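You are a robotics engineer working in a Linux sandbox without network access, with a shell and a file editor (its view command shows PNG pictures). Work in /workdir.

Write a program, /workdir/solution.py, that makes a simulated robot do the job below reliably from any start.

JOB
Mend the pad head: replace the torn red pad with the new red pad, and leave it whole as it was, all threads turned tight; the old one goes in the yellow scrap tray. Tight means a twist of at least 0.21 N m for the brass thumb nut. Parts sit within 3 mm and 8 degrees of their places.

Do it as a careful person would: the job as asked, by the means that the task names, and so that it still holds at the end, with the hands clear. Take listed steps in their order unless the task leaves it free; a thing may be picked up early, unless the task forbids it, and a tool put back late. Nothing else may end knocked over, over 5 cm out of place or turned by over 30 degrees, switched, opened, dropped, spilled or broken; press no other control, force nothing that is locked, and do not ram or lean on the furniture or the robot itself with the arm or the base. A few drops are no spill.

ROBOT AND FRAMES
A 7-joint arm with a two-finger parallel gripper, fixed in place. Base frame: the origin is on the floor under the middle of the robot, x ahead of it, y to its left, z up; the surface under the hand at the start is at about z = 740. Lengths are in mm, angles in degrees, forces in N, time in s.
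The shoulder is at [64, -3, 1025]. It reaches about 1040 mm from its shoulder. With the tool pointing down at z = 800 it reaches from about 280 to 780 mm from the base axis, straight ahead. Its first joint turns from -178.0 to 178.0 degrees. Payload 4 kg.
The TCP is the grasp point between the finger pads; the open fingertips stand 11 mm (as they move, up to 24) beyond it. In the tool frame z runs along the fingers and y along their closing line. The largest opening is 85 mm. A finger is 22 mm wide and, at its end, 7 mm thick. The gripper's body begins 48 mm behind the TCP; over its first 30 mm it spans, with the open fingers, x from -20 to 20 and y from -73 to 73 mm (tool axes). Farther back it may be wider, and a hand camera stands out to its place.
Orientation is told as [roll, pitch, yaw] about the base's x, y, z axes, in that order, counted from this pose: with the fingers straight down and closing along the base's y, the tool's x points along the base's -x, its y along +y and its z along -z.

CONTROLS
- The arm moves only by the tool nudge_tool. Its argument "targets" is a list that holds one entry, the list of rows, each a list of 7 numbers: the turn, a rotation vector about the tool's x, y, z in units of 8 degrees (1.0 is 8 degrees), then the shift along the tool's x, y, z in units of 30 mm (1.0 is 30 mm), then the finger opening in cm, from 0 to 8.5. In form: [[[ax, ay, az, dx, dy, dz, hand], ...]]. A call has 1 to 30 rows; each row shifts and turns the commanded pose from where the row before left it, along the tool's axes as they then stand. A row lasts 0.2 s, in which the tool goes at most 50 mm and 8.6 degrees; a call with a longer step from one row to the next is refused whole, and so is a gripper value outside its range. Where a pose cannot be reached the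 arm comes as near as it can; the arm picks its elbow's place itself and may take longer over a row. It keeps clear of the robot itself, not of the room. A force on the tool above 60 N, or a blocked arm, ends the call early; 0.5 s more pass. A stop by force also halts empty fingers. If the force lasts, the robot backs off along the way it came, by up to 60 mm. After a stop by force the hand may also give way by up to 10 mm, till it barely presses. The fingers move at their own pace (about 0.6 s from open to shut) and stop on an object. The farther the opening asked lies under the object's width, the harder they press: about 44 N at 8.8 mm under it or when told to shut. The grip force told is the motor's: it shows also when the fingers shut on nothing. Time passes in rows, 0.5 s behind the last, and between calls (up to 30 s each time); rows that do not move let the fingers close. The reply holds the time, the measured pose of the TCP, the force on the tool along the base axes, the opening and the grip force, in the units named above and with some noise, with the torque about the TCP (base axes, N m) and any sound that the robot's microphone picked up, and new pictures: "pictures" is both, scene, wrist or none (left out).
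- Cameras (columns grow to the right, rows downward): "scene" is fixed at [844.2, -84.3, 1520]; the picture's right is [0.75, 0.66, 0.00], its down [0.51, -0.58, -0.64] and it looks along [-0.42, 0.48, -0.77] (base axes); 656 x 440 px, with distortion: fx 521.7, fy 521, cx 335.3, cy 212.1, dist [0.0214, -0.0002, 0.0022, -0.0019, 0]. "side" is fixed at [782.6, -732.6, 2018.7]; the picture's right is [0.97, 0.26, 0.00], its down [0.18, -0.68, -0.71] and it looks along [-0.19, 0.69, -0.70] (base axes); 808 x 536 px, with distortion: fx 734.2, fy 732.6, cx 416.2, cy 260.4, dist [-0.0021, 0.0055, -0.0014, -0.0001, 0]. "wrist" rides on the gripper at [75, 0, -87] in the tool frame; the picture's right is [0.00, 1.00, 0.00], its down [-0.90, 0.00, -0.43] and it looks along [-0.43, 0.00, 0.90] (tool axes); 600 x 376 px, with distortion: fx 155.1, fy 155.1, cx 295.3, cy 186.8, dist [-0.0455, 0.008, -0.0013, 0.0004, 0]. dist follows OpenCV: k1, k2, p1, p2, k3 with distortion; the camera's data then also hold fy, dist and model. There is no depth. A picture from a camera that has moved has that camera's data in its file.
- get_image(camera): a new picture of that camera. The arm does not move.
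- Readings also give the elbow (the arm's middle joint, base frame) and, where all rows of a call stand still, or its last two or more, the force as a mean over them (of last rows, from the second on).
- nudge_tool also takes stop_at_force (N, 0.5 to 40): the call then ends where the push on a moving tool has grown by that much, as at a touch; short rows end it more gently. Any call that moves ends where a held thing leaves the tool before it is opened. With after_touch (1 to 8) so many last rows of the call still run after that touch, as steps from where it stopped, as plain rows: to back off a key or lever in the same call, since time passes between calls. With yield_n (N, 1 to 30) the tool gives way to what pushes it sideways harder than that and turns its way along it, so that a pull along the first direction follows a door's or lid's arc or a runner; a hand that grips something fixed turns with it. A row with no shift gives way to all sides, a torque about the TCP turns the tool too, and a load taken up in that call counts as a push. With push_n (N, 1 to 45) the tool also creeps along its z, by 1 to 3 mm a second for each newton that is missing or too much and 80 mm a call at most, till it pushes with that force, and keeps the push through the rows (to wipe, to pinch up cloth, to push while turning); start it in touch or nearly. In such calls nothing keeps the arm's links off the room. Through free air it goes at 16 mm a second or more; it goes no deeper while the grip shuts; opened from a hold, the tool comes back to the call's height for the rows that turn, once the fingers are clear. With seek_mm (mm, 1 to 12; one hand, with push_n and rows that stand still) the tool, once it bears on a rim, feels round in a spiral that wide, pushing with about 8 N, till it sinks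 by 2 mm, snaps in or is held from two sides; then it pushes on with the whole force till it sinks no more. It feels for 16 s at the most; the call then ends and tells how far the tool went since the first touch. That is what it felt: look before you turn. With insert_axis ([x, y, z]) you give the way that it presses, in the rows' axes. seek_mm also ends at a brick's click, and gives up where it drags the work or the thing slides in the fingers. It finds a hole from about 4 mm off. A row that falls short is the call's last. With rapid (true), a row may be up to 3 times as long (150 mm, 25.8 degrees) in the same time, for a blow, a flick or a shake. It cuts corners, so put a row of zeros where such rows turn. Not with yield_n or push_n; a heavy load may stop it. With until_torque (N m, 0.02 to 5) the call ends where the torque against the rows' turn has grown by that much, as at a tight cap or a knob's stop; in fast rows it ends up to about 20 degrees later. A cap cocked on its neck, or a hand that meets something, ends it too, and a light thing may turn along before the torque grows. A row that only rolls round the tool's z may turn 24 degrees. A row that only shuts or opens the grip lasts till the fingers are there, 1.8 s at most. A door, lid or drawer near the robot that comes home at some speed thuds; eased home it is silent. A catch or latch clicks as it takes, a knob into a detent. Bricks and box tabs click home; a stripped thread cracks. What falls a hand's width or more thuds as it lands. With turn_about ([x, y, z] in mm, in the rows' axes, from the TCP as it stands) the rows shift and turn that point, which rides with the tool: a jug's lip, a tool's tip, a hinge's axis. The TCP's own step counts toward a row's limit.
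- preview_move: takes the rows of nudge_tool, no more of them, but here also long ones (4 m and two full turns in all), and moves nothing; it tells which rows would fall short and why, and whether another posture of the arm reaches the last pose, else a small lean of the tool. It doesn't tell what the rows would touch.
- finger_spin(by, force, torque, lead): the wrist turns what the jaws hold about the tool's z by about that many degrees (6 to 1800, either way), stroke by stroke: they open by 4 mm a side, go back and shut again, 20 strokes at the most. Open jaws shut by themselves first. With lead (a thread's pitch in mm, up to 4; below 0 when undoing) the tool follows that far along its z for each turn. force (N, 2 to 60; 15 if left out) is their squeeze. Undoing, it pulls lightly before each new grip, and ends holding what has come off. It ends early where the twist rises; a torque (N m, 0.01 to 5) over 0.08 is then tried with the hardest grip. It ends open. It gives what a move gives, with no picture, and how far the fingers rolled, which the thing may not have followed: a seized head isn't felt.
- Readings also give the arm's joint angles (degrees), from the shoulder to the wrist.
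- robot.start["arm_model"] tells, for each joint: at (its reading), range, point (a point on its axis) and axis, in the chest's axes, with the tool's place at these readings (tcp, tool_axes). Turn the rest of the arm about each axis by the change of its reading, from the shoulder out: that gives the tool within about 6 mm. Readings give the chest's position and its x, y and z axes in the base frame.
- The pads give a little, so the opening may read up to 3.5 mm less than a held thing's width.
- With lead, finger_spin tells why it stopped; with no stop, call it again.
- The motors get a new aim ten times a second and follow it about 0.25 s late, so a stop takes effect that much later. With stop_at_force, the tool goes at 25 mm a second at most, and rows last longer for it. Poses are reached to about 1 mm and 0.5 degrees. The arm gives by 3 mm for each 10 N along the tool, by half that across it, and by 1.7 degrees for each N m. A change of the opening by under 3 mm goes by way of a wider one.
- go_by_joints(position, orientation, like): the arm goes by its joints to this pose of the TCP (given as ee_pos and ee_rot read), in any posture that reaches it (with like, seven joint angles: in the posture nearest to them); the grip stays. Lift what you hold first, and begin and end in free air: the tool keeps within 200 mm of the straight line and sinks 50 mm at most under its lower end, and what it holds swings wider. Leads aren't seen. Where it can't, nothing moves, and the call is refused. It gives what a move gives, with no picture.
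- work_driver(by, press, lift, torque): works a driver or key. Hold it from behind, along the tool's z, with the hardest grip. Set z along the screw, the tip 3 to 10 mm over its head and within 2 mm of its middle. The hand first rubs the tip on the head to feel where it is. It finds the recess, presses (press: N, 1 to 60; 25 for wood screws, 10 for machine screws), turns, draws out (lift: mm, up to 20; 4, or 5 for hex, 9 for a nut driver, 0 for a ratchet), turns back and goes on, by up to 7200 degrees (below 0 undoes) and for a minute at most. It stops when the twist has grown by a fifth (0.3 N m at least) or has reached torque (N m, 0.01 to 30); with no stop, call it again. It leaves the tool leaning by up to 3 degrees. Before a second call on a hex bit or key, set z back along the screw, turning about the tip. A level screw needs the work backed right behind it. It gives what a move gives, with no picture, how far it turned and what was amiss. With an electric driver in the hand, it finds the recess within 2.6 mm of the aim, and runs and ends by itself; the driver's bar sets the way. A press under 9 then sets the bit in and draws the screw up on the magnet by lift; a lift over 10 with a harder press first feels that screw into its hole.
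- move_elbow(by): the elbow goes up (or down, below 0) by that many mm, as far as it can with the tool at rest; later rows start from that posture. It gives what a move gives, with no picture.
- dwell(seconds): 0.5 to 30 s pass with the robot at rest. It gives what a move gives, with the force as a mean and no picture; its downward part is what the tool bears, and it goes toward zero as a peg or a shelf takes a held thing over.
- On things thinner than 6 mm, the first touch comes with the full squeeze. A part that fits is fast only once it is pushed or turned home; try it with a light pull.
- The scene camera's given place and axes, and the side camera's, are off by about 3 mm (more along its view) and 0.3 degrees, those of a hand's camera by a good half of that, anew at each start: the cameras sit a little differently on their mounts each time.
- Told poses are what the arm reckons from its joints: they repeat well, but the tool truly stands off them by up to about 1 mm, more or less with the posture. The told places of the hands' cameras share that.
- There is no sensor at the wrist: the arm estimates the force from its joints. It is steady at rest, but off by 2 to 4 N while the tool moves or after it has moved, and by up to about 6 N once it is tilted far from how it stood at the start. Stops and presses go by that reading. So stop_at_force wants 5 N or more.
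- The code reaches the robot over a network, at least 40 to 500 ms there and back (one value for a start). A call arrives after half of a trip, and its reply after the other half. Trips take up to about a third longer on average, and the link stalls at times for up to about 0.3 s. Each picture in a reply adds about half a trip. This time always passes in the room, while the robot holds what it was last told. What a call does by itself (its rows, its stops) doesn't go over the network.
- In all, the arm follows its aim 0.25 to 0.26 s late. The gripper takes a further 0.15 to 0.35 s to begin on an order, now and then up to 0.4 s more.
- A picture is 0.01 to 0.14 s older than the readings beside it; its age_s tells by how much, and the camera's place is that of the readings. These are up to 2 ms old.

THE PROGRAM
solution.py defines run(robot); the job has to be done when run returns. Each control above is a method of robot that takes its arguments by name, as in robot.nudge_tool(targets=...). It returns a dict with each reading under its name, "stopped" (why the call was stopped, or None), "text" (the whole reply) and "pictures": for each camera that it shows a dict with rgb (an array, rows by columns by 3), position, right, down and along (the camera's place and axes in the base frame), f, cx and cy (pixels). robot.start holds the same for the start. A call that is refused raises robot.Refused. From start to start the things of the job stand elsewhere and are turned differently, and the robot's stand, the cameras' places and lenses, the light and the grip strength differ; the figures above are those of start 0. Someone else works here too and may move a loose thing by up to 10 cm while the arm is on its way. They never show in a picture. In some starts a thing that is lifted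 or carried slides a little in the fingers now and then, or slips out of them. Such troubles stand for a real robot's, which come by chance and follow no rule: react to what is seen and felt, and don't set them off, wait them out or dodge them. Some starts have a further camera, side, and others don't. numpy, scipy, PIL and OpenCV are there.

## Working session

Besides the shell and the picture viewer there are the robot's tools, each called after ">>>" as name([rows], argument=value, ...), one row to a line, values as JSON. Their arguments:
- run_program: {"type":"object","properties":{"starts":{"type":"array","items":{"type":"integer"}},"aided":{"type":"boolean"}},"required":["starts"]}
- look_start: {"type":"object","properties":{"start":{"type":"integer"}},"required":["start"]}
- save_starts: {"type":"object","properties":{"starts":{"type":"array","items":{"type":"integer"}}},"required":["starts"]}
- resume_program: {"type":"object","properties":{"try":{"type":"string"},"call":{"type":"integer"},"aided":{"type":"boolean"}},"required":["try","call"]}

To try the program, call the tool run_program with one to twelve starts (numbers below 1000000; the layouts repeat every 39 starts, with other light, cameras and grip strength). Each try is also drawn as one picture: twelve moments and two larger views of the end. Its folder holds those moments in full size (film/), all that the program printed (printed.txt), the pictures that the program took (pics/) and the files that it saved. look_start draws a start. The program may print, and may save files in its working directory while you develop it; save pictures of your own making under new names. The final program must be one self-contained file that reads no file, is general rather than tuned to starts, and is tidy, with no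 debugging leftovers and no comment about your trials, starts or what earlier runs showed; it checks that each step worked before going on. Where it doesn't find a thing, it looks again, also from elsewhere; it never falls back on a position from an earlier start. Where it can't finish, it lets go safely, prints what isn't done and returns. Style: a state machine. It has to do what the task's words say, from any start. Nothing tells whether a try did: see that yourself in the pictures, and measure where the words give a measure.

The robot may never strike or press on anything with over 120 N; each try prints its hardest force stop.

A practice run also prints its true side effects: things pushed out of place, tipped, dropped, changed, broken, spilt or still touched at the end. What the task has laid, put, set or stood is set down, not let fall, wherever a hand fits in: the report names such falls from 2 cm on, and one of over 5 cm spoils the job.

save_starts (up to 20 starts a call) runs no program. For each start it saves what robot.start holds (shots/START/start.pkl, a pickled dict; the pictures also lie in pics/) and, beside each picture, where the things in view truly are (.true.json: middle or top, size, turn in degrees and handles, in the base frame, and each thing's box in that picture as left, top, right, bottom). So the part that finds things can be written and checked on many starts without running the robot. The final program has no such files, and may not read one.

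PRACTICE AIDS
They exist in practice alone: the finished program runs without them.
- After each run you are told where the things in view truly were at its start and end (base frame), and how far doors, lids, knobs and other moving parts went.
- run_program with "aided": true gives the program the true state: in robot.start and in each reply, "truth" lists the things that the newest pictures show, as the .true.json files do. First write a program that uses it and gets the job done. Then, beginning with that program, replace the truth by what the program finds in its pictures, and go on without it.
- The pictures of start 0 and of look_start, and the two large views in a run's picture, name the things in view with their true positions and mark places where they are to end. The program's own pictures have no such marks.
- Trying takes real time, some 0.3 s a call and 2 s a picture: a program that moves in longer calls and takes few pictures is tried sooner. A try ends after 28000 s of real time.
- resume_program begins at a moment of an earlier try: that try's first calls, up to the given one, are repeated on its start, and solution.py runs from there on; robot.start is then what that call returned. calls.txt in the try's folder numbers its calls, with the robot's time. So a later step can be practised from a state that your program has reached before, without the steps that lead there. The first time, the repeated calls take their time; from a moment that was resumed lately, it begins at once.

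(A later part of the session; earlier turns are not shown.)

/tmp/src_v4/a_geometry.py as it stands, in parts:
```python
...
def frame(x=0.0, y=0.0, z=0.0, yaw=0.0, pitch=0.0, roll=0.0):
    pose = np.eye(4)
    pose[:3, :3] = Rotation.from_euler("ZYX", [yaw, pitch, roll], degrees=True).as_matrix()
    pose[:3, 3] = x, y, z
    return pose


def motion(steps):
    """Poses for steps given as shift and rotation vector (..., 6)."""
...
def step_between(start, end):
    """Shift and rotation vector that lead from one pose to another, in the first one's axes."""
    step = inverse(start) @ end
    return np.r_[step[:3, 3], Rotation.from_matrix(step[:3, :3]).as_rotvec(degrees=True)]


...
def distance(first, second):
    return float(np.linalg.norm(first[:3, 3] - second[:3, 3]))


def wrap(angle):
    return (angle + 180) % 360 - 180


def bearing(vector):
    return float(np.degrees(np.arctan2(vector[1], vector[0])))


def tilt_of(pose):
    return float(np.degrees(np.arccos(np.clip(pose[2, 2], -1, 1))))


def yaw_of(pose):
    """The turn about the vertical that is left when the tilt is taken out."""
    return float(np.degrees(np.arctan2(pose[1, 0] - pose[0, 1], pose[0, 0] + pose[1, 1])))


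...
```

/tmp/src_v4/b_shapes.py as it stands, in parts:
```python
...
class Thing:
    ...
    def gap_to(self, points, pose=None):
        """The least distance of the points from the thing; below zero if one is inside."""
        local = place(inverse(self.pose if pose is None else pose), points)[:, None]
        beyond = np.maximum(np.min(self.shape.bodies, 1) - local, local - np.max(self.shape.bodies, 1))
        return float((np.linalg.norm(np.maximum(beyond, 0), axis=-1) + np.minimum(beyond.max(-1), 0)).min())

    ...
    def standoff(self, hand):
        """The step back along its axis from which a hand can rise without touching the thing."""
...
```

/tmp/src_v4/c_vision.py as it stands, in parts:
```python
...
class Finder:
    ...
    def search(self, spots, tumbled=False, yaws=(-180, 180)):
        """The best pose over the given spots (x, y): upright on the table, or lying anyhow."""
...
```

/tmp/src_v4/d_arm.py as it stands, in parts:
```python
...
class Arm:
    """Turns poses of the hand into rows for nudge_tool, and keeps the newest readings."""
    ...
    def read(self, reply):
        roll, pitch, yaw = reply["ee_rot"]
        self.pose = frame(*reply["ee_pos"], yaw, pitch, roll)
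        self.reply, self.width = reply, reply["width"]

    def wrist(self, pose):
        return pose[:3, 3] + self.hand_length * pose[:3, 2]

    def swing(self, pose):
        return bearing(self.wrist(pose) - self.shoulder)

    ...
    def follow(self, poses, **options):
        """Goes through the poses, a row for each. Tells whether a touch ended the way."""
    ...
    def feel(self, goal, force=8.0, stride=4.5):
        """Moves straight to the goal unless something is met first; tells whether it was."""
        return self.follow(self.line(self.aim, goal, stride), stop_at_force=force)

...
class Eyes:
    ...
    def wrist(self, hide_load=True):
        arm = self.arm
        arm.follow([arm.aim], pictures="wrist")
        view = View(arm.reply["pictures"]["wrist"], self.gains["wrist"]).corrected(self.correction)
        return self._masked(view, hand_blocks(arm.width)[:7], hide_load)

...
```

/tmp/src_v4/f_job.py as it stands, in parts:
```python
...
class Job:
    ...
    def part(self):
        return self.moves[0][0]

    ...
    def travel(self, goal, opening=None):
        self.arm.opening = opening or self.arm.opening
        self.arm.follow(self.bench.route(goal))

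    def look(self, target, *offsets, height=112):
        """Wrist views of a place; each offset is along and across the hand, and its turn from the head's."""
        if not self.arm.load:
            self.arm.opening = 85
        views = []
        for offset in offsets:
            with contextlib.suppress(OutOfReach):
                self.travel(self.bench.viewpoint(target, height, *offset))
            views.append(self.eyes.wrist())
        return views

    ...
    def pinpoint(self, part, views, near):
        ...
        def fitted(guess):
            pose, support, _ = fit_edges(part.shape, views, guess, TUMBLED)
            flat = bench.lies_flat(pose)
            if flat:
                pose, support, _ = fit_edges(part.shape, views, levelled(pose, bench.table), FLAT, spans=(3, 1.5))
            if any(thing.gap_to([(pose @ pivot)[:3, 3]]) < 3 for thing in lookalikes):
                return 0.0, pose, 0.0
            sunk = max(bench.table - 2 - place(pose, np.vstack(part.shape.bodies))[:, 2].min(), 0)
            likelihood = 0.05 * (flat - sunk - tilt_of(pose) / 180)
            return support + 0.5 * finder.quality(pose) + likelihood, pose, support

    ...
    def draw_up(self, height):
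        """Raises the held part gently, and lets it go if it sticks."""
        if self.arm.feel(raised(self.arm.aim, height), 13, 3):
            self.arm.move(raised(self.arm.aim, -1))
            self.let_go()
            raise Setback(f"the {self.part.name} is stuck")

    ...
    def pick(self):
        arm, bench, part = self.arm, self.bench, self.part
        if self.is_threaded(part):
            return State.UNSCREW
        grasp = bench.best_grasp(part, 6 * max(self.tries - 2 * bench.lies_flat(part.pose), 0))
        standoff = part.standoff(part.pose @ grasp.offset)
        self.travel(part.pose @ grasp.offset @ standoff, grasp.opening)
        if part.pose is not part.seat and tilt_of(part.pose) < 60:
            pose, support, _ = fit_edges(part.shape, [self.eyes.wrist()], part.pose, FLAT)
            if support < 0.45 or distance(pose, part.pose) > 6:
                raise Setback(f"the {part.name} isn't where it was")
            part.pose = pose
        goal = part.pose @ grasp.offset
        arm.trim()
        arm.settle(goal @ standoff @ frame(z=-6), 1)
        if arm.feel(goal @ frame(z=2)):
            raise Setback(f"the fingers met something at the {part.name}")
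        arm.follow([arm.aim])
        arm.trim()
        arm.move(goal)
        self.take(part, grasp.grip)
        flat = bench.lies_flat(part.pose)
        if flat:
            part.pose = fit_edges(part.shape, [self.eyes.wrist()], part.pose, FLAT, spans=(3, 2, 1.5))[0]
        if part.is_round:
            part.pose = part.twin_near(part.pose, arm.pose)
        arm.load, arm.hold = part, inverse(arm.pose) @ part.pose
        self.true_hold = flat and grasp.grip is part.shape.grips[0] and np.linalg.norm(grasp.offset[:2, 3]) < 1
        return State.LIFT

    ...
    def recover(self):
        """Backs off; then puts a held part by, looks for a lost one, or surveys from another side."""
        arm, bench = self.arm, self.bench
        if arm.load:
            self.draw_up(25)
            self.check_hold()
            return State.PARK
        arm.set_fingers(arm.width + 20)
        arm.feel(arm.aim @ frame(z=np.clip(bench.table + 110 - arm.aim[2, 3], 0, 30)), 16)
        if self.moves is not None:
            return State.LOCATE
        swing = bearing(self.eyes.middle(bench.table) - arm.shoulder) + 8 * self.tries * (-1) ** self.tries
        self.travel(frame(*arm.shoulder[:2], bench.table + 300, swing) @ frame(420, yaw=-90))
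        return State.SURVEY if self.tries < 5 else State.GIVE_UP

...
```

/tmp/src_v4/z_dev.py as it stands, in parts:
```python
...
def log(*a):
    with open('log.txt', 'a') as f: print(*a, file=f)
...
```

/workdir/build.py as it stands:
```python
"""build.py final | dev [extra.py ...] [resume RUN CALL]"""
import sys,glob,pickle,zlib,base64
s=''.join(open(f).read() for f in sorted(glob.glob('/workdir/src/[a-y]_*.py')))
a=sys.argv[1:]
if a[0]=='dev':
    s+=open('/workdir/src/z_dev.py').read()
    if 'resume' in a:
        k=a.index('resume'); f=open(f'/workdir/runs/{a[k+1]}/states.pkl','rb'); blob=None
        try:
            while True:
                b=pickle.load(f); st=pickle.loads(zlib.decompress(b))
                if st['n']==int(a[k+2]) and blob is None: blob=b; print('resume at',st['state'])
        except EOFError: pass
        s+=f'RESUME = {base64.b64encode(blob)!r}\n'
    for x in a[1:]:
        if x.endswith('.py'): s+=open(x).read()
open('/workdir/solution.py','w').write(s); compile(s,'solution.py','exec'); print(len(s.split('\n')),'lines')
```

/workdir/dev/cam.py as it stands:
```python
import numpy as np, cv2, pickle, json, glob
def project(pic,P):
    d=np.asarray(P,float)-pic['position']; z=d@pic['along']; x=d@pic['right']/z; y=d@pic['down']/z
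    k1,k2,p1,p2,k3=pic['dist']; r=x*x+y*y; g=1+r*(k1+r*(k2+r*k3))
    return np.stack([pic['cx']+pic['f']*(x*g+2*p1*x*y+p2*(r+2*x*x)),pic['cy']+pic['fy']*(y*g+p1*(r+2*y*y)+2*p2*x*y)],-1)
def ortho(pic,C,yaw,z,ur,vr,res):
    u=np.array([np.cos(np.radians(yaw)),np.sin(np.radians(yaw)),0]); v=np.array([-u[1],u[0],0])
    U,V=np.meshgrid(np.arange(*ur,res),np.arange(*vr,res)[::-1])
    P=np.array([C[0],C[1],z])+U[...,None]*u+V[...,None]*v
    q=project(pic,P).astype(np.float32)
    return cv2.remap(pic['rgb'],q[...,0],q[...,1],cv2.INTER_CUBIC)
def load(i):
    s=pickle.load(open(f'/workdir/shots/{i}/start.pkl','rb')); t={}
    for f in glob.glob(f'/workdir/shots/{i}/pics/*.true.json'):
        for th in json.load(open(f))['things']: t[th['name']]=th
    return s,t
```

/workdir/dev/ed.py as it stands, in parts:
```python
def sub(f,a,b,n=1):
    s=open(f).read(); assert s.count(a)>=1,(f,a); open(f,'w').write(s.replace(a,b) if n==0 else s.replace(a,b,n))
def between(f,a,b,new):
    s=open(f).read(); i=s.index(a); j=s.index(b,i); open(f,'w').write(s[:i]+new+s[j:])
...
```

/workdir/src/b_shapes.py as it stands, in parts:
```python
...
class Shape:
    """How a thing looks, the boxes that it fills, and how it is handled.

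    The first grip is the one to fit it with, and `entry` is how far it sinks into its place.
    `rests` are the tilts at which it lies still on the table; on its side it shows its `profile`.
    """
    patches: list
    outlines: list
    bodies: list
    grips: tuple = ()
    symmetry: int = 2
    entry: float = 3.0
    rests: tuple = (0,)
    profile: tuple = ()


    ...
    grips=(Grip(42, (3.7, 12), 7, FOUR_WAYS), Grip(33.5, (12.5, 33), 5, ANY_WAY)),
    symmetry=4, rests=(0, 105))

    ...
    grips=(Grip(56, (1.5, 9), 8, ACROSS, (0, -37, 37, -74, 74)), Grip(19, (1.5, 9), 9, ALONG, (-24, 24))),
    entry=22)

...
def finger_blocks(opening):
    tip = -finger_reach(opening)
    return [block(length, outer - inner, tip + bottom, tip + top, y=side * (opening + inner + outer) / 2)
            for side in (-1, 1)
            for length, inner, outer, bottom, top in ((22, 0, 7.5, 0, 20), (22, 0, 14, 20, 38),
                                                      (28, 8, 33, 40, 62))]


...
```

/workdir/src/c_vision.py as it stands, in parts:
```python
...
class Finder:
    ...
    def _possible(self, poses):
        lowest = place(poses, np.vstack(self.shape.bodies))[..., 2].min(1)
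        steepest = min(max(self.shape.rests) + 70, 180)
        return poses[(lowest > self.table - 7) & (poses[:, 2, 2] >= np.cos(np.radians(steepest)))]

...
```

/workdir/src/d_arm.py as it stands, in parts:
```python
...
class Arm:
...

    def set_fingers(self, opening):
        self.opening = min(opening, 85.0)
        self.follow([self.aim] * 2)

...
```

```bash
cd /workdir; python3 build.py final; cp -r src /tmp/src_v4; cat dev/ed.py; cat dev/plan_test.py; cat src/z_dev.py; cat dev/drop.py
```

```text
1548 lines
def sub(f,a,b,n=1):
    s=open(f).read(); assert s.count(a)>=1,(f,a); open(f,'w').write(s.replace(a,b) if n==0 else s.replace(a,b,n))
def between(f,a,b,new):
    s=open(f).read(); i=s.index(a); j=s.index(b,i); open(f,'w').write(s[:i]+new+s[j:])
A,B,C,D,E,F,Z=['/workdir/src/'+x for x in ('a_geometry.py','b_shapes.py','c_vision.py','d_arm.py','e_bench.py','f_job.py','z_dev.py')]
exec(open('/workdir/dev/lib.py').read())
class R: pass
for i in map(int,sys.argv[1:]) if sys.argv[1:] else range(39):
    r=R(); r.start,T=load(i); r.Refused=KeyError; j=Job(r); a,b=j.arm,j.bench; t0=time.time()
    notes=[]; tops={}
    def go(goal,opening=None,tag=''):
        a.opening=opening or a.opening
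        way=b.route(goal)
        far=max(np.linalg.norm(a.wrist(p)-a.shoulder) for p in way)
        if far>a.links.sum()-9: notes.append(f'{tag}:far{far:.0f}')
        g=min(b.gap(place(p,hand_skin(round(a.opening)))) for p in way[1::2])
        if g<3: notes.append(f'{tag}:gap{g:.0f}')
        if a.load: tops[tag]=(round(max((p@a.hold)[2,3] for p in way)-740),len(way))
        a.aim=a.pose=goal; a.reply=dict(a.reply); a.reply['joint angles']=[0]*6+[a.roll_at(goal)]
    def look(t,*offs,height=112,tag='look'):
        for o in offs:
            v=b.viewpoint(t,height,*o); d=distance(v,frame(*t[:2],740+height,yaw_of(b.head.pose)+(o[2] if len(o)>2 else 0))@frame(*o[:2]))
            if d>45: notes.append(f'{tag}{o}:{d:.0f}')
            go(v,85,tag)
    b.head=b.add('h',HEAD,levelled(tpose(T['clamp plate']),740)); c=b.head.pose[:3,3]
    look(c,(-220,-100),(130,-100),height=230,tag='sv'); notes.clear()
    V=[View(p,j.eyes.gains[n]) for n,p in r.start['pictures'].items()]
    tr=T.get('scrap tray') or T.get('yellow scrap tray')
    j.tray=b.add('t',TRAY,tpose(tr) if tr else b.finder(TRAY,V).search(spots_round(c,500)))
    if 'new red pad' not in T: print(i,'truth lacks'); continue
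    if 'leaflet' in T: b.add('l',LEAFLET,tpose(T['leaflet'])@frame(y=-93))
    j.new_pad=b.add('new pad',PAD,tpose(T['new red pad']))
    b.map_free_room([View(p,j.eyes.gains[n]) for n,p in r.start['pictures'].items()])
    look(c,(130,0),(-85,0),tag='m'); look(c,(0,0),(0,-75),(0,75,180),(-85,0,180),(0,0,180),(130,0,180),height=98,tag='m')
    try:
        j.plan(); j.new_pad.seat=j.torn_pad.seat=j.torn_pad.pose=j.pads[1].seat; j.pads[1].pose=b.head.pose@frame(-48,0,22)
        for part,dest in j.moves:
            tag=part.name.split()[-1][:3]+dest.name[0]
            if part is j.new_pad: look(part.pose[:3,3],(10,0,-80),(115,0),(60,-70),(0,0),height=105,tag='np')
            g=b.best_grasp(part); p=part.pose@g.offset
            if tilt_of(p)>1 or abs(g.offset[0,3])>1: notes.append(f'{tag}:tilt{tilt_of(p):.0f}')
            go(p@part.standoff(p),g.opening,tag)
            a.load,a.hold,a.opening=part,inverse(g.offset),g.grip.width-5; a.aim=raised(p,part.shape.entry+14); a.width=g.grip.width
            to={'PARK':lambda:b.find_spot(part,a.hold),'SCRAP':lambda:b.find_tray_place(j.tray,part,a.hold),'FIT':lambda:part.seat}[dest.name]()
            if tilt_of(to)>1: notes.append(f'{tag}:lean{tilt_of(to):.0f}')
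            if dest.name=='FIT' and part.shape.symmetry>2: a.hold=inverse(a.aim)@part.twin_near(a.aim@a.hold,a.aim)
            go(raised(to@inverse(a.hold),44),None,tag); part.pose=to; a.load=None
            if dest.name=='PARK': part.spot=to
    except Setback as e: notes.append(str(e))
    print(i,[n for n in notes if not n.startswith(('np(','m('))],f'{time.time()-t0:.0f}s',end='; ',flush=True)


# ================= development logging (not part of the final file)
import pickle, time, traceback, base64, zlib
np.set_printoptions(precision=2, suppress=True, linewidth=250)
_LOG = []
_QUIET = []
def log(*a):
    with open('log.txt', 'a') as f: print(*a, file=f)
def six(p): return np.r_[p[:3, 3], Rotation.from_matrix(p[:3, :3]).as_euler('ZYX', degrees=True)]
_STD = ('time_s','ee_pos','ee_rot','ft_force','wrist_torque','width','grip_force','joint angles','elbow','chest position','chest axes','mean force','truth')
class Spy:
    def __init__(s, robot, n=0): s.r = robot; s.start = robot.start; s.Refused = robot.Refused; s.n = n; s.truth = []; s.last = []
    def __getattr__(s, name):
        def call(**kw):
            try: rep = getattr(s.r, name)(**kw)
            except Exception as e:
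                s.n += 1; log(f'  #{s.n} {name} REFUSED {e}'); raise
            s.n += 1
            ex = ' | '.join(l for l in rep['text'].split('\n') if not l.startswith('joints allow') and l.split(':')[0] not in _STD)[:260]
            k = {a: b for a, b in kw.items() if a != 'targets'}
            if 'ee_pos' in rep:
                j = rep['joint angles']
                log(f"  #{s.n} {name[:5]}{len(kw['targets'][0]) if 'targets' in kw else ''} {k or ''} t{rep['time_s']} p{rep['ee_pos']} r{rep['ee_rot']} F{rep.get('mean force', rep['ft_force'])} Tz{rep['wrist_torque'][2]} w{rep['width']} g{rep['grip_force']} j3 {j[2]} j7 {j[6]} e{rep['elbow'][2]:.0f} {ex}")
            else: log(f'  #{s.n} {name} {k}')
            for t in rep.get('truth') or []:
                line = f"{t['name']} {t.get('centre', t.get('top'))} yaw {t.get('yaw')} tilt {t.get('tilt')} z {t.get('foot_top_z')}"
                s.last = rep['truth']
                if line not in s.truth: s.truth.append(line); log('      T', line)
            return rep
        return call
_fit = fit_edges
def fit_edges(shape, views, pose, *a, **k):
    out = _fit(shape, views, pose, *a, **k)
    if _QUIET: return out
    name = [n for n, v in globals().items() if v is shape][0]
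    log(f'    fit {name} n{len(views)} sup {out[1]:.2f} step {step_between(pose, out[0])} -> {six(out[0])}' + (f' cam {step_between(np.eye(4), out[2])}' if len(a) > 1 else ''))
    return out
_q = Finder.quality
def _quality(s, pose):
    if _QUIET: return _q(s, pose)
    q = _q(s, pose); log(f'    quality {[n for n, v in globals().items() if v is s.shape][0]} {q:.2f} {six(pose)}'); return q
Finder.quality = _quality
_bg = Bench.best_grasp
def _best(s, part, *a):
    g = _bg(s, part, *a); log(f'    grasp w{g.grip.width} {g.grip.tips} tilt {tilt_of(g.offset):.0f} {six(g.offset)} open {g.opening}'); return g
Bench.best_grasp = _best
_ch = Job.check_hold
def _check(s):
    h = s.arm.hold; _ch(s)
    if s.arm.hold is not h: log(f'    SLID {s.part.name} {step_between(h, s.arm.hold)}')
Job.check_hold = _check
_SHAPES = dict(PAD=PAD, NUT=NUT, PLATE=PLATE, COVER=COVER, HEAD=HEAD, TRAY=TRAY, LEAFLET=LEAFLET,FIXTURE=FIXTURE)
def _dump(job, state):
    things = job.bench.things
    def enc(v):
        if isinstance(v, Thing): return ('T', things.index(v)) if v in things else None
        if isinstance(v, State): return ('S', v.name)
        if isinstance(v, Shape): return ('H', [n for n, x in _SHAPES.items() if x is v][0])
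        if isinstance(v, (list, tuple)): return ('L', [enc(x) for x in v])
        return v
    def d(o): return {k: enc(v) for k, v in vars(o).items() if k not in ('robot', 'arm', 'eyes', 'bench', 'reply')}
    return dict(state=state, n=job.robot.n, job=d(job), arm=d(job.arm), eyes=d(job.eyes), bench=d(job.bench), things=[d(t) for t in things])
def _load(robot, s):
    things = [Thing.__new__(Thing) for _ in s['things']]
    def dec(v):
        if isinstance(v, tuple): return {'T': lambda x: things[x], 'S': lambda x: State[x], 'H': lambda x: _SHAPES[x], 'L': lambda x: [dec(y) for y in x]}[v[0]](v[1])
        return v
    def mk(o, d): vars(o).update({k: dec(v) for k, v in d.items()}); return o
    for t, d in zip(things, s['things']): mk(t, d)
    job, arm, eyes, bench = (mk(c.__new__(c), s[k]) for c, k in ((Job, 'job'), (Arm, 'arm'), (Eyes, 'eyes'), (Bench, 'bench')))
    job.robot = arm.robot = robot; job.arm = eyes.arm = bench.arm = arm; job.eyes = eyes; job.bench = bench; arm.read(robot.start)
    return job
_vi = View.__init__
def _view_init(s, picture, gains): _vi(s, picture, gains); s.source = ({k: v for k, v in picture.items()}, gains)
View.__init__ = _view_init
def _pack(v): return dict(picture=v.source[0], gains=v.source[1], camera=v.camera, hidden=v.hidden)
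_pp = Job.pinpoint
def _pinpoint(s, part, views, near):
    _QUIET.append(1); t = time.process_time()
    try: pose, support = _pp(s, part, views, near)
    finally: _QUIET.clear()
    log(f'    pinpoint {part.name} sup {support:.2f} {six(pose)} tilt {tilt_of(pose):.0f} cpu {time.process_time() - t:.1f}')
    with open(f'pin{s.robot.n:04d}.pkl', 'wb') as fh:
        fh.write(zlib.compress(pickle.dumps(dict(views=[_pack(v) for v in views], near=near, state=_dump(s, 'LOCATE'), truth=s.robot.last, pose=pose, support=support)), 1))
    return pose, support
Job.pinpoint = _pinpoint
def _wrap(name):
    f = getattr(Job, name.lower())
    def g(s):
        part = s.part.name if s.moves else ''
        log(f"== {name} {part} call {s.robot.n} t {s.arm.reply['time_s']} cpu {time.process_time():.0f}")
        with open('states.pkl', 'ab') as fh: pickle.dump(zlib.compress(pickle.dumps(_dump(s, name))), fh)
        if STOP_AT and STOP_AT(s, name): return State.END
        try: return f(s)
        except (Setback, s.robot.Refused) as e:
            log(f'!! {name}: {e}'); _LOG.append(f'{name}#{s.robot.n}'); raise
    setattr(Job, name.lower(), g)
for _s in State:
    if _s is not State.END: _wrap(_s.name)
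RESUME = None
STOP_AT = None
def run(robot):
    try:
        if RESUME:
            s = pickle.loads(zlib.decompress(base64.b64decode(RESUME))); _load(Spy(robot, s['n']), s).run(State[s['state']])
        else: Job(Spy(robot)).run()
    except Exception:
        log(traceback.format_exc()); print(traceback.format_exc()[-700:])
    print(' '.join(_LOG)[:300])
# dev only: let parts go at random while they are carried (once a move at most)
_follow = Arm.follow
_RNG = []; _JOB = []
_ji = Job.__init__
def _job_init(s, robot): _ji(s, robot); _JOB.append(s)
Job.__init__ = _job_init
def _dropping(s, poses, **k):
    if not _RNG: _RNG.append(np.random.default_rng(int(abs(s.pose[0, 3]) * 10) + DROP_SEED))
    r = _RNG[0]
    if s.load and len(poses) > 8 and not k and _JOB[0].tries == 0 and r.random() < DROP_P:
        n = r.integers(1, len(poses) - 2)
        _follow(s, poses[:n]); lost, s.load = s.load, None; keep = s.opening; s.opening = s.width + 16
        _follow(s, poses[n:n + 4]); s.opening = keep; lost.pose = s.pose @ s.hold
        raise Setback(f"the {lost.name} was DROPPED")
    return _follow(s, poses, **k)
Arm.follow = _dropping
DROP_P, DROP_SEED = 0.4, 0
```

```bash
cd /workdir; grep -l "move_" runs/*/log.txt | head; cat > /tmp/e.py <<'EOF'
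exec(open('/workdir/dev/ed.py').read())
sub(B,'''    `rests` are the tilts at which it lies still on the table; on its side it shows its `profile`.
''','''    `rests` are the tilts at which it lies still on the table, and `steepest` is the most that it
    tilts when it leans on something. On its side it shows its `profile`.
''')
sub(B,'''    rests: tuple = (0,)
''','''    rests: tuple = (0,)
    steepest: float = 180.0
''')
sub(B,"symmetry=4, rests=(0, 105))","symmetry=4, rests=(0, 105), steepest=145)")
sub(B,"    entry=22)","    entry=22, steepest=70)")
sub(B,'''((22, 0, 7.5, 0, 20), (22, 0, 14, 20, 38),
                                                      (28, 8, 33, 40, 62))]''','''((22, 0, 7.5, 0, 6), (22, 0, 14.5, 6, 38),
                                                      (28, 8, 33, 39, 62))]''')
sub(C,'''        steepest = min(max(self.shape.rests) + 70, 180)
        return poses[(lowest > self.table - 7) & (poses[:, 2, 2] >= np.cos(np.radians(steepest)))]''',
'''        return poses[(lowest > self.table - 7) & (poses[:, 2, 2] >= np.cos(np.radians(self.shape.steepest)))]''')
sub(F,'''            if any(thing.gap_to([(pose @ pivot)[:3, 3]]) < 3 for thing in lookalikes):
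                return 0.0, pose, 0.0''','''            mistaken = any(thing.gap_to([(pose @ pivot)[:3, 3]]) < 3 for thing in lookalikes)
            if mistaken or tilt_of(pose) > part.shape.steepest:
                return 0.0, pose, 0.0''')
EOF
python3 /tmp/e.py; grep -n "#5[12][0-9] " runs/014_start10/log.txt | cut -c1-260 | head -20; grep -n "^!!" runs/014_start10/log.txt | cut -c1-140
```

```text
877:  #510 nudge1 {'pictures': 'wrist'} t1349.3 p[641.2, 277.0, 869.8] r[-0.1, 0.0, -125.2] F[-0.83, 1.54, -1.74] Tz0.1 w85.2 g0.1 j3 62.3 j7 -126.1 e1207 
878:  #511 nudge17  t1353.4 p[728.2, 203.8, 870.6] r[-0.3, -0.1, -45.0] F[-2.25, -0.88, -0.34] Tz0.13 w85.2 g0.0 j3 51.0 j7 -50.6 e1170 
879:  #512 nudge1 {'pictures': 'wrist'} t1354.2 p[728.2, 203.8, 870.8] r[-0.2, -0.1, -45.0] F[-2.21, -1.23, -0.83] Tz0.14 w85.2 g0.0 j3 51.0 j7 -50.6 e1170 
880:  #513 nudge8  t1356.5 p[639.6, 194.0, 870.7] r[-0.3, -0.1, -45.0] F[-0.75, -0.02, -0.02] Tz0.09 w85.2 g0.0 j3 51.9 j7 -39.1 e1252 
881:  #514 nudge1 {'pictures': 'wrist'} t1357.3 p[639.7, 194.0, 870.5] r[-0.3, -0.1, -45.0] F[-0.67, 0.23, -0.27] Tz0.1 w85.2 g0.1 j3 51.9 j7 -39.1 e1252 
882:  #515 nudge9  t1359.8 p[646.1, 285.8, 869.6] r[-0.2, -0.1, -45.1] F[-2.65, -0.24, 0.71] Tz0.13 w85.2 g0.0 j3 51.3 j7 -51.3 e1220 
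883:  #516 nudge1 {'pictures': 'wrist'} t1360.7 p[646.2, 285.8, 869.8] r[-0.2, -0.1, -45.1] F[-2.77, 0.19, 0.55] Tz0.17 w85.2 g0.1 j3 51.4 j7 -51.2 e1220 
887:  #517 nudge28  t1378.3 p[600.4, 321.7, 830.0] r[-7.3, 51.8, 163.7] F[-0.1, 0.7, -0.3] Tz-0.1 w48.4 g0.0 j3 77.2 j7 -173.8 e1110 
888:  #518 nudge2  t1379.3 p[605.3, 322.3, 826.6] r[-8.1, 51.8, 163.2] F[-0.2, 0.7, -0.5] Tz-0.1 w48.4 g0.1 j3 76.6 j7 -172.7 e1108 
889:  #519 nudge7 {'stop_at_force': 8.0} t1381.3 p[628.0, 319.4, 809.4] r[-8.9, 51.8, 162.0] F[-1.8, 1.1, -1.7] Tz-0.13 w48.4 g0.0 j3 75.6 j7 -171.5 e1092 
890:  #520 nudge1  t1382.1 p[627.8, 319.5, 809.6] r[-8.9, 51.8, 162.0] F[-1.42, 1.38, -1.49] Tz-0.17 w48.4 g0.0 j3 75.6 j7 -171.5 e1092 
891:  #521 nudge2  t1383.2 p[628.6, 319.2, 807.8] r[-8.9, 52.3, 162.0] F[-1.8, 1.1, -0.8] Tz-0.11 w48.4 g0.1 j3 75.4 j7 -170.9 e1088 
892:  #522 nudge2  t1385.1 p[628.7, 319.7, 808.1] r[-8.9, 52.3, 162.0] F[-1.76, 0.92, -1.26] Tz-0.12 w29.2 g37.3 j3 75.4 j7 -171.4 e1088 
894:  #523 nudge7 {'stop_at_force': 13} t1387.1 p[627.4, 319.9, 827.1] r[-8.9, 52.3, 161.9] F[-0.9, 1.8, -1.8] Tz-0.22 w29.2 g36.6 j3 76.9 j7 -173.1 e1102 
897:  #524 nudge20  t1390.8 p[587.3, 308.9, 860.3] r[-14.1, 38.1, 156.6] F[0.0, 1.6, -3.5] Tz-0.06 w29.2 g37.0 j3 86.4 j7 -174.6 e1147 out of reach, approached as far as the arm can: row 6 (row 6: joint 7 at its end (1 is at the shoulder); short by 8.0 mm and 
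901:  #525 nudge9 {'stop_at_force': 13} t1393.2 p[587.6, 307.8, 879.9] r[-13.9, 38.1, 156.7] F[1.0, -0.1, -3.7] Tz0.04 w29.2 g37.0 j3 91.9 j7 -175.7 e1136 
904:  #526 nudge16  t1395.2 p[578.3, 296.9, 880.3] r[-15.2, 31.7, 155.0] F[-1.8, 1.7, -0.4] Tz-0.07 w29.2 g37.3 j3 96.3 j7 -175.1 e1131 out of reach, approached as far as the arm can: row 4 (row 4: joint 7 at its end (1 is at the shoulder); short by 15.0 mm an
908:  #527 nudge9 {'stop_at_force': 13} t1397.6 p[577.7, 296.9, 899.7] r[-15.2, 31.7, 155.6] F[-0.1, 0.9, -0.5] Tz-0.02 w29.2 g37.4 j3 99.7 j7 -175.1 e1132 
911:  #528 nudge16  t1399.3 p[574.1, 290.5, 899.9] r[-15.7, 28.9, 154.5] F[-0.9, 1.3, -0.7] Tz-0.12 w29.2 g37.6 j3 101.8 j7 -175.3 e1127 out of reach, approached as far as the arm can: row 3 (row 3: joint 7 at its end (1 is at the shoulder); short by 6.0 mm an
915:  #529 nudge9 {'stop_at_force': 13} t1400.8 p[572.9, 293.4, 907.6] r[-15.6, 29.0, 155.0] F[-1.9, -0.2, -1.1] Tz0.05 w29.2 g37.1 j3 105.7 j7 -175.6 e1111 out of reach, approached as far as the arm can: row 4 (row 4: joint 7 at its end (1 is at the shoulder)
83:!! PARK: the dust cover was DROPPED
307:!! PARK: the clamp plate was DROPPED
397:!! PICK: the hand finds no room to take the clamp plate
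564:!! SCRAP: the torn pad was DROPPED
672:!! FIT: the new pad slipped out of the fingers
773:!! FIT: the clamp plate was DROPPED
871:!! FIT: the thumb nut was DROPPED
899:!! PARK: a place is out of the arm's reach
906:!! PARK: a place is out of the arm's reach
913:!! PARK: a place is out of the arm's reach
917:!! RECOVER: a place is out of the arm's reach
924:!! PARK: a place is out of the arm's reach
928:!! RECOVER: a place is out of the arm's reach
935:!! PARK: a place is out of the arm's reach
941:!! PARK: a place is out of the arm's reach
945:!! RECOVER: a place is out of the arm's reach
949:!! RECOVER: a place is out of the arm's reach
953:!! RECOVER: a place is out of the arm's reach
968:!! GIVE_UP: a place is out of the arm's reach
```

```bash
cd /workdir; export OMP_NUM_THREADS=1; cat > /tmp/e.py <<'EOF'
exec(open('/workdir/dev/ed.py').read())
between(D,"    def roll_at(self, pose):","    def follow(",'''    def forearm(self, pose):
        """The way that the forearm points at a pose, with the elbow up."""
        outward = self.wrist(pose) - self.shoulder
        span, (upper, lower) = np.linalg.norm(outward), self.links
        bend = np.arccos(np.clip((span ** 2 + lower ** 2 - upper ** 2) / (2 * span * lower), -1, 1))
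        return frame(yaw=bearing(outward), pitch=np.degrees(bend - np.arcsin(outward[2] / span)))[:3, 0]

    def roll_at(self, pose):
        """What the last joint reads at a pose with the elbow up; near its ends, on its present side."""
        hinge = np.cross(pose[:3, 2], self.forearm(pose))
        hinge *= np.sign(hinge @ frame(yaw=self.swing(pose))[:3, 1])
        roll, reading = wrap(270 - bearing(hinge @ pose[:3, :3])), self.reply["joint angles"][6]
        return roll if abs(roll - reading) < 305 else reading + wrap(roll - reading)

    def reaches(self, pose):
        outward = self.wrist(pose) - self.shoulder
        return (np.linalg.norm(outward[:2]) > 250 and np.linalg.norm(outward) < self.links.sum() - 12
                and abs(self.roll_at(pose)) < self.ROLL_LIMIT
                and -self.forearm(pose) @ pose[:3, 2] > np.cos(np.radians(self.BEND_LIMIT)))

    def line(self, start, end, stride):
        """Poses along a straight way; the hand turns the way round that its last joint allows."""
        turn = self.roll_at(end) - self.roll_at(start) + wrap(self.swing(end) - self.swing(start))
        turn += wrap(yaw_of(end) - yaw_of(start) - turn)
        first, last = (step_between(np.eye(4), pose @ frame(yaw=-yaw_of(pose))) for pose in (start, end))
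        count = int(max(distance(start, end) / stride,
                        np.hypot(turn, np.linalg.norm(last[3:] - first[3:])) / 7)) + 1
        return [motion(first + share * (last - first)) @ frame(yaw=yaw_of(start) + share * turn)
                for share in np.arange(1, count + 1) / count]

''')
EOF
python3 /tmp/e.py; python3 build.py final; cat > /tmp/t.py <<'EOF'
exec(open('/workdir/dev/lib.py').read())
import re,glob
class R: pass
rows=[]
for f in sorted(glob.glob('/workdir/runs/01[024]_start*/log.txt')):
    i=int(re.search(r'start(\d+)',f).group(1))
    if i>=39: continue
    r=R(); r.start,T=load(i); a=Arm(r)
    for l in open(f):
        m=re.search(r' p(\[.*?\]) r(\[.*?\]).* j3 (\S+) j7 (\S+)',l)
        if not m: continue
        p,q,j3,j7=[eval(x) for x in m.groups()]; P=frame(*p,q[2],q[1],q[0]); 
        if tilt_of(P)<15: continue
        a.reply={'joint angles':[0]*6+[j7]}
        rows.append((i,tilt_of(P),j3,j7,wrap(a.roll_at(P)-j7),wrap(180+yaw_of(P)-a.swing(P)-j7),np.degrees(np.arccos(-a.forearm(P)@P[:3,2]))))
rows=np.array(rows); print(len(rows))
for lo,hi in((0,15),(15,35),(35,60),(60,200)):
    s=rows[(abs(rows[:,2])>=lo)&(abs(rows[:,2])<hi)]
    if len(s): print(lo,hi,len(s),np.percentile(abs(s[:,4]),[50,90,100]).round(),np.percentile(abs(s[:,5]),[50,90,100]).round(),s[:,6].min().round())
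import timeit
P=frame(400,200,800,30,20); print(timeit.timeit(lambda:a.reaches(P),number=1000))
EOF
python3 /tmp/t.py
```

```text
1557 lines
553
0 15 141 [ 3. 16. 26.] [21. 39. 65.] 11.0
15 35 183 [13. 20. 55.] [10. 23. 50.] 20.0
35 60 174 [ 22. 115. 151.] [ 15. 134. 138.] 6.0
60 200 55 [ 57. 158. 163.] [ 22. 113. 117.] 24.0
0.07187251000141259
```

```bash
cd /workdir; export OMP_NUM_THREADS=1; cat > /tmp/e.py <<'EOF'
exec(open('/workdir/dev/ed.py').read())
sub(D,'''    def set_fingers(self, opening):''','''    def raise_elbow(self):
        """Brings the elbow back up if it has wandered to the side."""
        if abs(self.reply["joint angles"][2]) > 25:
            with contextlib.suppress(self.robot.Refused):
                self.read(self.robot.move_elbow(by=400))

    def set_fingers(self, opening):''')
sub(F,'''        standoff = part.standoff(part.pose @ grasp.offset)
        self.travel(''','''        standoff = part.standoff(part.pose @ grasp.offset)
        if tilt_of(part.pose @ grasp.offset) > 15:
            arm.raise_elbow()
        self.travel(''')
sub(F,'''        if arm.load:
            self.draw_up(25)
''','''        if arm.load:
            with contextlib.suppress(OutOfReach):
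                self.draw_up(25)
            arm.raise_elbow()
''')
sub(F,'''        arm.feel(arm.aim @ frame(z=np.clip(bench.table + 110 - arm.aim[2, 3], 0, 30)), 16)
''','''        with contextlib.suppress(OutOfReach):
            arm.feel(arm.aim @ frame(z=np.clip(bench.table + 110 - arm.aim[2, 3], 0, 30)), 16)
        arm.raise_elbow()
''')
EOF
python3 /tmp/e.py; grep -n "^== " runs/014_start10/log.txt | grep -E "call 5[012]" | head; python3 build.py dev resume 014_start10 516; nproc
```

```text
860:== LIFT thumb nut call 502 t 1334.7 cpu 302
866:== FIT thumb nut call 504 t 1337.7 cpu 302
872:== RECOVER thumb nut call 506 t 1341.6 cpu 302
875:== LOCATE thumb nut call 508 t 1344.4 cpu 302
885:== PICK thumb nut call 516 t 1360.7 cpu 313
893:== LIFT thumb nut call 522 t 1385.1 cpu 313
896:== PARK thumb nut call 523 t 1387.1 cpu 313
900:== RECOVER thumb nut call 524 t 1390.8 cpu 315
903:== PARK thumb nut call 525 t 1393.2 cpu 315
907:== RECOVER thumb nut call 526 t 1395.2 cpu 316
resume at PICK
1680 lines
1
```

```bash
cd /workdir; export OMP_NUM_THREADS=1; head -5 dev/lib.py; (python3 dev/plan_test.py > /tmp/plan_out.txt 2>&1 &) ; sleep 1; echo started
```

```text
import sys,glob,time,pickle,json
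sys.path.insert(0,'/workdir/dev')
from cam import load
for _f in sorted(glob.glob('/workdir/src/[a-y]_*.py')): exec(compile(open(_f).read(),_f,'exec'))
np.set_printoptions(precision=2,suppress=True,linewidth=200)
started
```

>>> resume_program(try="014_start10", call=516, aided=true)

```text
start 10: the program ran to its end; ended at 1478 s after 49 calls; force stops 0; side effects: none; picture: runs/016_start10/film.png
truly, at the start (base frame, mm): blue printing pad middle [539.0, 395.0, 783.0], turned -45.0 degrees; new red pad middle [430.0, 594.0, 761.0], turned -21.0 degrees; white printing pad middle [607.0, 327.0, 783.0], turned -45.0 degrees; clamp plate middle [573.0, 361.0, 777.0], turned -45.0 degrees; dust cover middle [573.0, 361.0, 796.0], turned -45.0 degrees; brass thumb nut middle [498.0, 435.0, 788.0], turned -45.0 degrees; brass thumb nut middle [647.0, 287.0, 788.0], turned -45.0 degrees; torn red pad middle [573.0, 361.0, 783.0], turned -45.0 degrees; yellow scrap tray top [704.0, 91.0, 744.0], turned -26.0 degrees; scrap tray middle [704.0, 91.0, 760.0], turned -26.0 degrees
truly, at the end (base frame, mm): blue printing pad middle [539.0, 395.0, 783.0], turned -45.0 degrees; new red pad middle [573.0, 361.0, 783.0], turned -46.0 degrees; white printing pad middle [607.0, 327.0, 783.0], turned -45.0 degrees; clamp plate middle [573.0, 360.0, 777.0], turned -45.0 degrees; dust cover middle [318.0, 431.0, 756.0], turned -45.0 degrees; brass thumb nut middle [312.0, 623.0, 748.0], turned 31.0 degrees; brass thumb nut middle [639.0, 299.0, 793.0], turned 89.0 degrees; torn red pad middle [710.0, 90.0, 765.0], turned 16.0 degrees; yellow scrap tray top [704.0, 91.0, 744.0], turned -26.0 degrees; pad head middle [573.0, 361.0, 771.0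], turned -45.0 degrees; scrap tray middle [704.0, 91.0, 760.0], turned -26.0 degrees; leaflet middle [725.0, 511.0, 873.0], turned -47.0 degrees
Stopped, because a place is out of the arm's reach. Not done: thumb nut not fitted; thumb nut not fitted; dust cover not fitted
PARK#525 PARK#528 PARK#531 PARK#534 PARK#537 PARK#540 PARK#543 PARK#546 PARK#549 PARK#552 PARK#555 GIVE_UP#563
```

```bash
cd /workdir; grep -v "^      T\|quality" runs/016_start10/log.txt | cut -c1-330 | head -40; cat /tmp/plan_out.txt
```

```text
== PICK thumb nut call 516 t 1360.7 cpu 1
    grasp w30 (3.5, 13) tilt 120 [ 10.66 -10.66  -8.23 -45.   -60.   180.  ] open 48
  #517 move_ {'by': 400} t1363.1 p[646.9, 285.6, 870.2] r[-0.2, -0.1, -45.1] F[-0.4, 2.3, 1.5] Tz0.07 w85.2 g0.1 j3 15.8 j7 -64.6 e1257 out of reach, approached as far as the arm can: row 1
  #518 nudge28  t1369.8 p[600.5, 321.8, 829.8] r[-7.5, 51.9, 163.8] F[0.7, 2.2, -0.4] Tz-0.31 w48.4 g0.1 j3 77.7 j7 -172.8 e1106 
  #519 nudge2  t1370.8 p[604.9, 322.3, 826.6] r[-8.3, 51.9, 162.6] F[-0.1, -0.2, -0.3] Tz-0.01 w48.4 g0.1 j3 77.3 j7 -173.6 e1103 
  #520 nudge7 {'stop_at_force': 8.0} t1372.8 p[627.4, 319.3, 808.7] r[-9.1, 51.9, 161.9] F[-1.3, 2.0, -0.3] Tz-0.22 w48.4 g0.0 j3 76.1 j7 -170.9 e1087 
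  #521 nudge1  t1373.6 p[627.2, 319.4, 808.9] r[-9.1, 51.9, 161.9] F[-1.12, 2.06, -0.68] Tz-0.22 w48.4 g0.0 j3 76.1 j7 -170.8 e1088 
  #522 nudge2  t1374.7 p[628.6, 319.5, 808.0] r[-8.3, 51.9, 162.5] F[-1.5, 2.4, -1.1] Tz-0.25 w48.4 g0.0 j3 76.0 j7 -171.8 e1087 
  #523 nudge2  t1376.5 p[628.5, 319.4, 807.9] r[-8.3, 51.9, 162.5] F[-1.32, 2.2, -1.04] Tz-0.26 w29.2 g37.3 j3 76.0 j7 -171.8 e1087 
== LIFT thumb nut call 523 t 1376.5 cpu 1
  #524 nudge7 {'stop_at_force': 13} t1378.6 p[628.7, 319.6, 827.6] r[-8.4, 51.9, 162.5] F[0.8, 0.5, -2.9] Tz-0.07 w29.2 g37.5 j3 76.9 j7 -173.5 e1104 
== PARK thumb nut call 524 t 1378.6 cpu 1
  #525 nudge20  t1382.6 p[625.1, 319.2, 856.3] r[-9.1, 51.1, 162.0] F[-0.5, 0.4, -1.4] Tz0.0 w29.2 g37.0 j3 81.0 j7 -174.7 e1117 out of reach, approached as far as the arm can: row 4 (row 4: joint 7 at its end (1 is at the shoulder); short by 15.0 mm and 5.0 degrees)
!! PARK: a place is out of the arm's reach
== RECOVER thumb nut call 525 t 1382.6 cpu 4
  #526 nudge9 {'stop_at_force': 13} t1385.1 p[625.4, 318.1, 879.5] r[-9.0, 51.2, 162.1] F[-0.4, 0.4, -4.2] Tz0.0 w29.2 g37.1 j3 86.7 j7 -176.0 e1109 
  #527 move_ {'by': 400} t1386.0 p[625.5, 318.0, 879.6] r[-9.1, 51.2, 162.0] F[-0.7, 0.7, -4.5] Tz-0.05 w29.2 g37.4 j3 86.7 j7 -176.0 e1109 out of reach, approached as far as the arm can: row 1
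== PARK thumb nut call 527 t 1386.0 cpu 4
  #528 nudge17  t1387.8 p[620.0, 314.9, 879.7] r[-11.0, 47.6, 160.0] F[-1.1, 1.1, -0.8] Tz-0.03 w29.2 g36.6 j3 89.4 j7 -175.6 e1109 out of reach, approached as far as the arm can: row 3 (row 3: joint 7 at its end (1 is at the shoulder); short by 7.0 mm and 4.0 degrees)
!! PARK: a place is out of the arm's reach
== RECOVER thumb nut call 528 t 1387.8 cpu 4
  #529 nudge9 {'stop_at_force': 13} t1390.3 p[619.5, 315.0, 901.9] r[-11.0, 47.6, 160.6] F[0.7, -0.7, -2.2] Tz0.09 w29.2 g37.5 j3 94.7 j7 -175.4 e1102 
  #530 move_ {'by': 400} t1391.2 p[619.4, 315.2, 901.9] r[-11.0, 47.6, 160.5] F[0.8, -0.5, -2.6] Tz0.08 w29.2 g37.1 j3 94.7 j7 -175.5 e1102 out of reach, approached as far as the arm can: row 1
== PARK thumb nut call 530 t 1391.2 cpu 5
  #531 nudge20  t1393.0 p[619.4, 315.2, 901.8] r[-11.0, 47.6, 160.5] F[0.8, -0.3, -2.9] Tz0.05 w29.2 g37.6 j3 94.7 j7 -175.5 e1102 out of reach, approached as far as the arm can: row 3 (row 3: joint 7 at its end (1 is at the shoulder); short by 16.0 mm and 6.0 degrees)
!! PARK: a place is out of the arm's reach
== RECOVER thumb nut call 531 t 1393.0 cpu 5
  #532 nudge9 {'stop_at_force': 13} t1395.4 p[619.9, 314.1, 924.2] r[-11.1, 47.5, 161.0] F[-1.2, 1.0, -1.4] Tz-0.16 w29.2 g37.5 j3 97.9 j7 -175.0 e1108 
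  #533 move_ {'by': 400} t1396.3 p[619.9, 314.2, 923.9] r[-11.0, 47.6, 161.1] F[-1.5, 1.2, -1.5] Tz-0.18 w29.2 g37.5 j3 97.9 j7 -175.0 e1108 out of reach, approached as far as the arm can: row 1
== PARK thumb nut call 533 t 1396.3 cpu 5
  #534 nudge20  t1398.1 p[619.9, 314.2, 924.0] r[-11.0, 47.6, 161.1] F[-1.4, 0.8, -1.3] Tz-0.13 w29.2 g36.9 j3 97.9 j7 -175.0 e1108 out of reach, approached as far as the arm can: row 3 (row 3: joint 7 at its end (1 is at the shoulder); short by 16.0 mm and 6.0 degrees)
!! PARK: a place is out of the arm's reach
== RECOVER thumb nut call 534 t 1398.1 cpu 6
  #535 nudge9 {'stop_at_force': 13} t1400.5 p[620.5, 313.6, 948.2] r[-11.0, 47.6, 161.1] F[-2.3, 0.7, -3.0] Tz-0.1 w29.2 g37.1 j3 103.6 j7 -175.9 e1099 
  #536 move_ {'by': 400} t1401.4 p[620.4, 313.8, 948.0] r[-11.0, 47.6, 161.1] F[-1.9, 1.1, -2.9] Tz-0.13 w29.2 g37.5 j3 103.6 j7 -175.9 e1099 out of reach, approached as far as the arm can: row 1
== PARK thumb nut call 536 t 1401.4 cpu 6
  #537 nudge18  t1403.2 p[619.6, 313.6, 948.1] r[-11.7, 47.0, 160.5] F[-2.6, 0.8, -3.0] Tz-0.08 w29.2 g37.1 j3 104.9 j7 -175.6 e1093 out of reach, approached as far as the arm can: row 3 (row 3: joint 7 at its end (1 is at the shoulder); short by 11.0 mm and 6.0 degrees)
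!! PARK: a place is out of the arm's reach
== RECOVER thumb nut call 537 t 1403.2 cpu 6
  #538 nudge9 {'stop_at_force': 13} t1405.7 p[619.4, 312.8, 972.9] r[-11.8, 47.1, 161.0] F[-1.8, 1.2, -2.0] Tz-0.21 w29.2 g37.7 j3 108.0 j7 -175.3 e1102 
0 [] 5s; 1 [] 6s; 2 [] 5s; 3 ['padF:tilt10'] 6s; 4 ['padS:lean5'] 5s; 5 [] 5s; 6 [] 5s; 7 [] 6s; 8 ['padS:lean10'] 5s; 9 ['padS:lean5', 'padF:tilt10'] 6s; 10 [] 5s; 11 [] 5s; 12 [] 6s; 13 ['padS:lean5'] 5s; 14 ['padF:tilt10'] 5s; 15 [] 5s; 16 [] 6s; 17 [] 5s; 18 [] 5s; 19 [] 5s; 20 ['padF:tilt10'] 6s; 21 ['padS:lean5', 'padF:tilt10'] 5s; 22 ['padS:lean10', 'padF:tilt10'] 5s; 23 [] 5s; 24 [] 6s; 25 [] 5s; 26 ['padS:lean10'] 5s; 27 ['padS:lean5'] 6s; 28 [] 5s; 29 [] 5s; 30 [] 5s; 31 ['padF:tilt20'] 5s; 32 ['padS:lean10'] 5s; 33 ['padF:tilt20'] 5s; 34 [] 6s; 35 [] 6s; 36 [] 6s; 37 [] 5s; 38 [] 5s; 
```

```bash
cd /workdir; export OMP_NUM_THREADS=1; cat > /tmp/t.py <<'EOF'
exec(open('/workdir/dev/lib.py').read())
import re,glob
class R: pass
for f in sorted(glob.glob('/workdir/runs/0*_start*/log.txt')):
    i=int(re.search(r'start(\d+)',f).group(1))
    r=R(); r.start,T=load(i%39); a=Arm(r); ev=[]; cur=[]
    for l in open(f):
        m=re.search(r'#(\d+) .* p(\[.*?\]) r(\[.*?\]).* j3 (\S+) j7 (\S+)',l)
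        if not m: continue
        n,p,q,j3,j7=[eval(x) for x in m.groups()]; P=frame(*p,q[2],q[1],q[0]); 
        if tilt_of(P)<25:
            if cur:
                c=np.array(cur); k=c[:,1].argmin(); ev.append(f'#{c[k,0]:.0f} b{c[k,1]:.0f}/{c[k,2]:.0f} j3 {c[k,3]:.0f} e{abs(c[:,4]).max():.0f}'); cur=[]
            continue
        a.reply={'joint angles':[0]*6+[j7]}
        h=np.cross(P[:3,2],a.forearm(P)); 
        cur.append((n,np.degrees(np.arcsin(h@frame(yaw=a.swing(P))[:3,1])),np.degrees(np.arccos(-a.forearm(P)@P[:3,2])),j3,wrap(a.roll_at(P)-j7)))
    if cur: c=np.array(cur); k=c[:,1].argmin(); ev.append(f'#{c[k,0]:.0f} b{c[k,1]:.0f}/{c[k,2]:.0f} j3 {c[k,3]:.0f} e{abs(c[:,4]).max():.0f} END')
    if ev: print(f.split('/')[-2],'; '.join(ev))
EOF
python3 /tmp/t.py
```

```text
012_start10 #71 b37/63 j3 8 e15; #89 b32/65 j3 -5 e20; #171 b28/61 j3 -61 e58
012_start26 #186 b17/23 j3 -33 e51
012_start3 #93 b10/11 j3 -9 e26; #122 b37/77 j3 -4 e19
012_start33 #247 b31/44 j3 -56 e52
012_start36 #51 b46/104 j3 -17 e5
012_start9 #63 b49/82 j3 -47 e27; #108 b30/66 j3 36 e20
014_start10 #288 b-40/43 j3 -51 e117; #521 b-9/41 j3 75 e163
014_start16 #348 b30/65 j3 -75 e57; #365 b34/69 j3 -36 e19; #384 b45/103 j3 -23 e5; #397 b42/78 j3 -76 e42; #414 b44/83 j3 -73 e35
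014_start36 #79 b32/68 j3 36 e18; #302 b5/40 j3 -57 e118; #559 b9/26 j3 -5 e3
014_start74 #358 b-13/13 j3 17 e124
014_start9 #90 b30/54 j3 -15 e28; #462 b22/58 j3 -40 e24; #603 b30/54 j3 2 e15
016_start10 #520 b-9/41 j3 76 e164
```

```bash
cd /workdir; export OMP_NUM_THREADS=1; cat > /tmp/t.py <<'EOF'
exec(open('/workdir/dev/lib.py').read())
import re,glob
class R: pass
rows=[]
for f in sorted(glob.glob('/workdir/runs/01[1-4]_start*/log.txt')):
    i=int(re.search(r'start(\d+)',f).group(1))
    r=R(); r.start,T=load(i%39); a=Arm(r)
    for l in open(f):
        m=re.search(r'#(\d+) .* p(\[.*?\]) r(\[.*?\]).* j3 (\S+) j7 (\S+)',l)
        if not m: continue
        n,p,q,j3,j7=[eval(x) for x in m.groups()]; P=frame(*p,q[2],q[1],q[0]); 
        if tilt_of(P)>12 or n<4: continue
        a.reply={'joint angles':[0]*6+[j7]}
        h=np.cross(P[:3,2],a.forearm(P)); 
        rows.append((i,np.degrees(np.arcsin(h@frame(yaw=a.swing(P))[:3,1])),np.linalg.norm((a.wrist(P)-a.shoulder)[:2]),j3,wrap(a.roll_at(P)-j7),j7))
rows=np.array(rows); print(a.links,a.hand_length)
for lo,hi in((-90,15),(15,20),(20,25),(25,30),(30,45),(45,120)):
    s=rows[(rows[:,1]>=lo)&(rows[:,1]<hi)]
    if len(s): print(lo,hi,len(s),'radius',s[:,2].min().round(),'err',np.percentile(abs(s[:,4]),[50,99,100]).round(),'j7',abs(s[:,5]).max())
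EOF
python3 /tmp/t.py; grep -c "out of reach" runs/01[1-4]_*/log.txt | grep -v ":0"
```

```text
[420.8  314.43] 309.5002100160838
15 20 2 radius 359.0 err [62. 62. 62.] j7 40.0
20 25 29 radius 357.0 err [58. 65. 65.] j7 76.0
25 30 103 radius 290.0 err [51. 63. 63.] j7 110.5
30 45 1749 radius 250.0 err [ 35. 144. 153.] j7 147.1
45 120 22050 radius 139.0 err [ 16.  52. 172.] j7 175.4
runs/012_start10/log.txt:4
runs/012_start22/log.txt:6
runs/012_start31/log.txt:6
runs/012_start8/log.txt:6
runs/013_start74/log.txt:22
runs/014_start10/log.txt:12
runs/014_start74/log.txt:1
```

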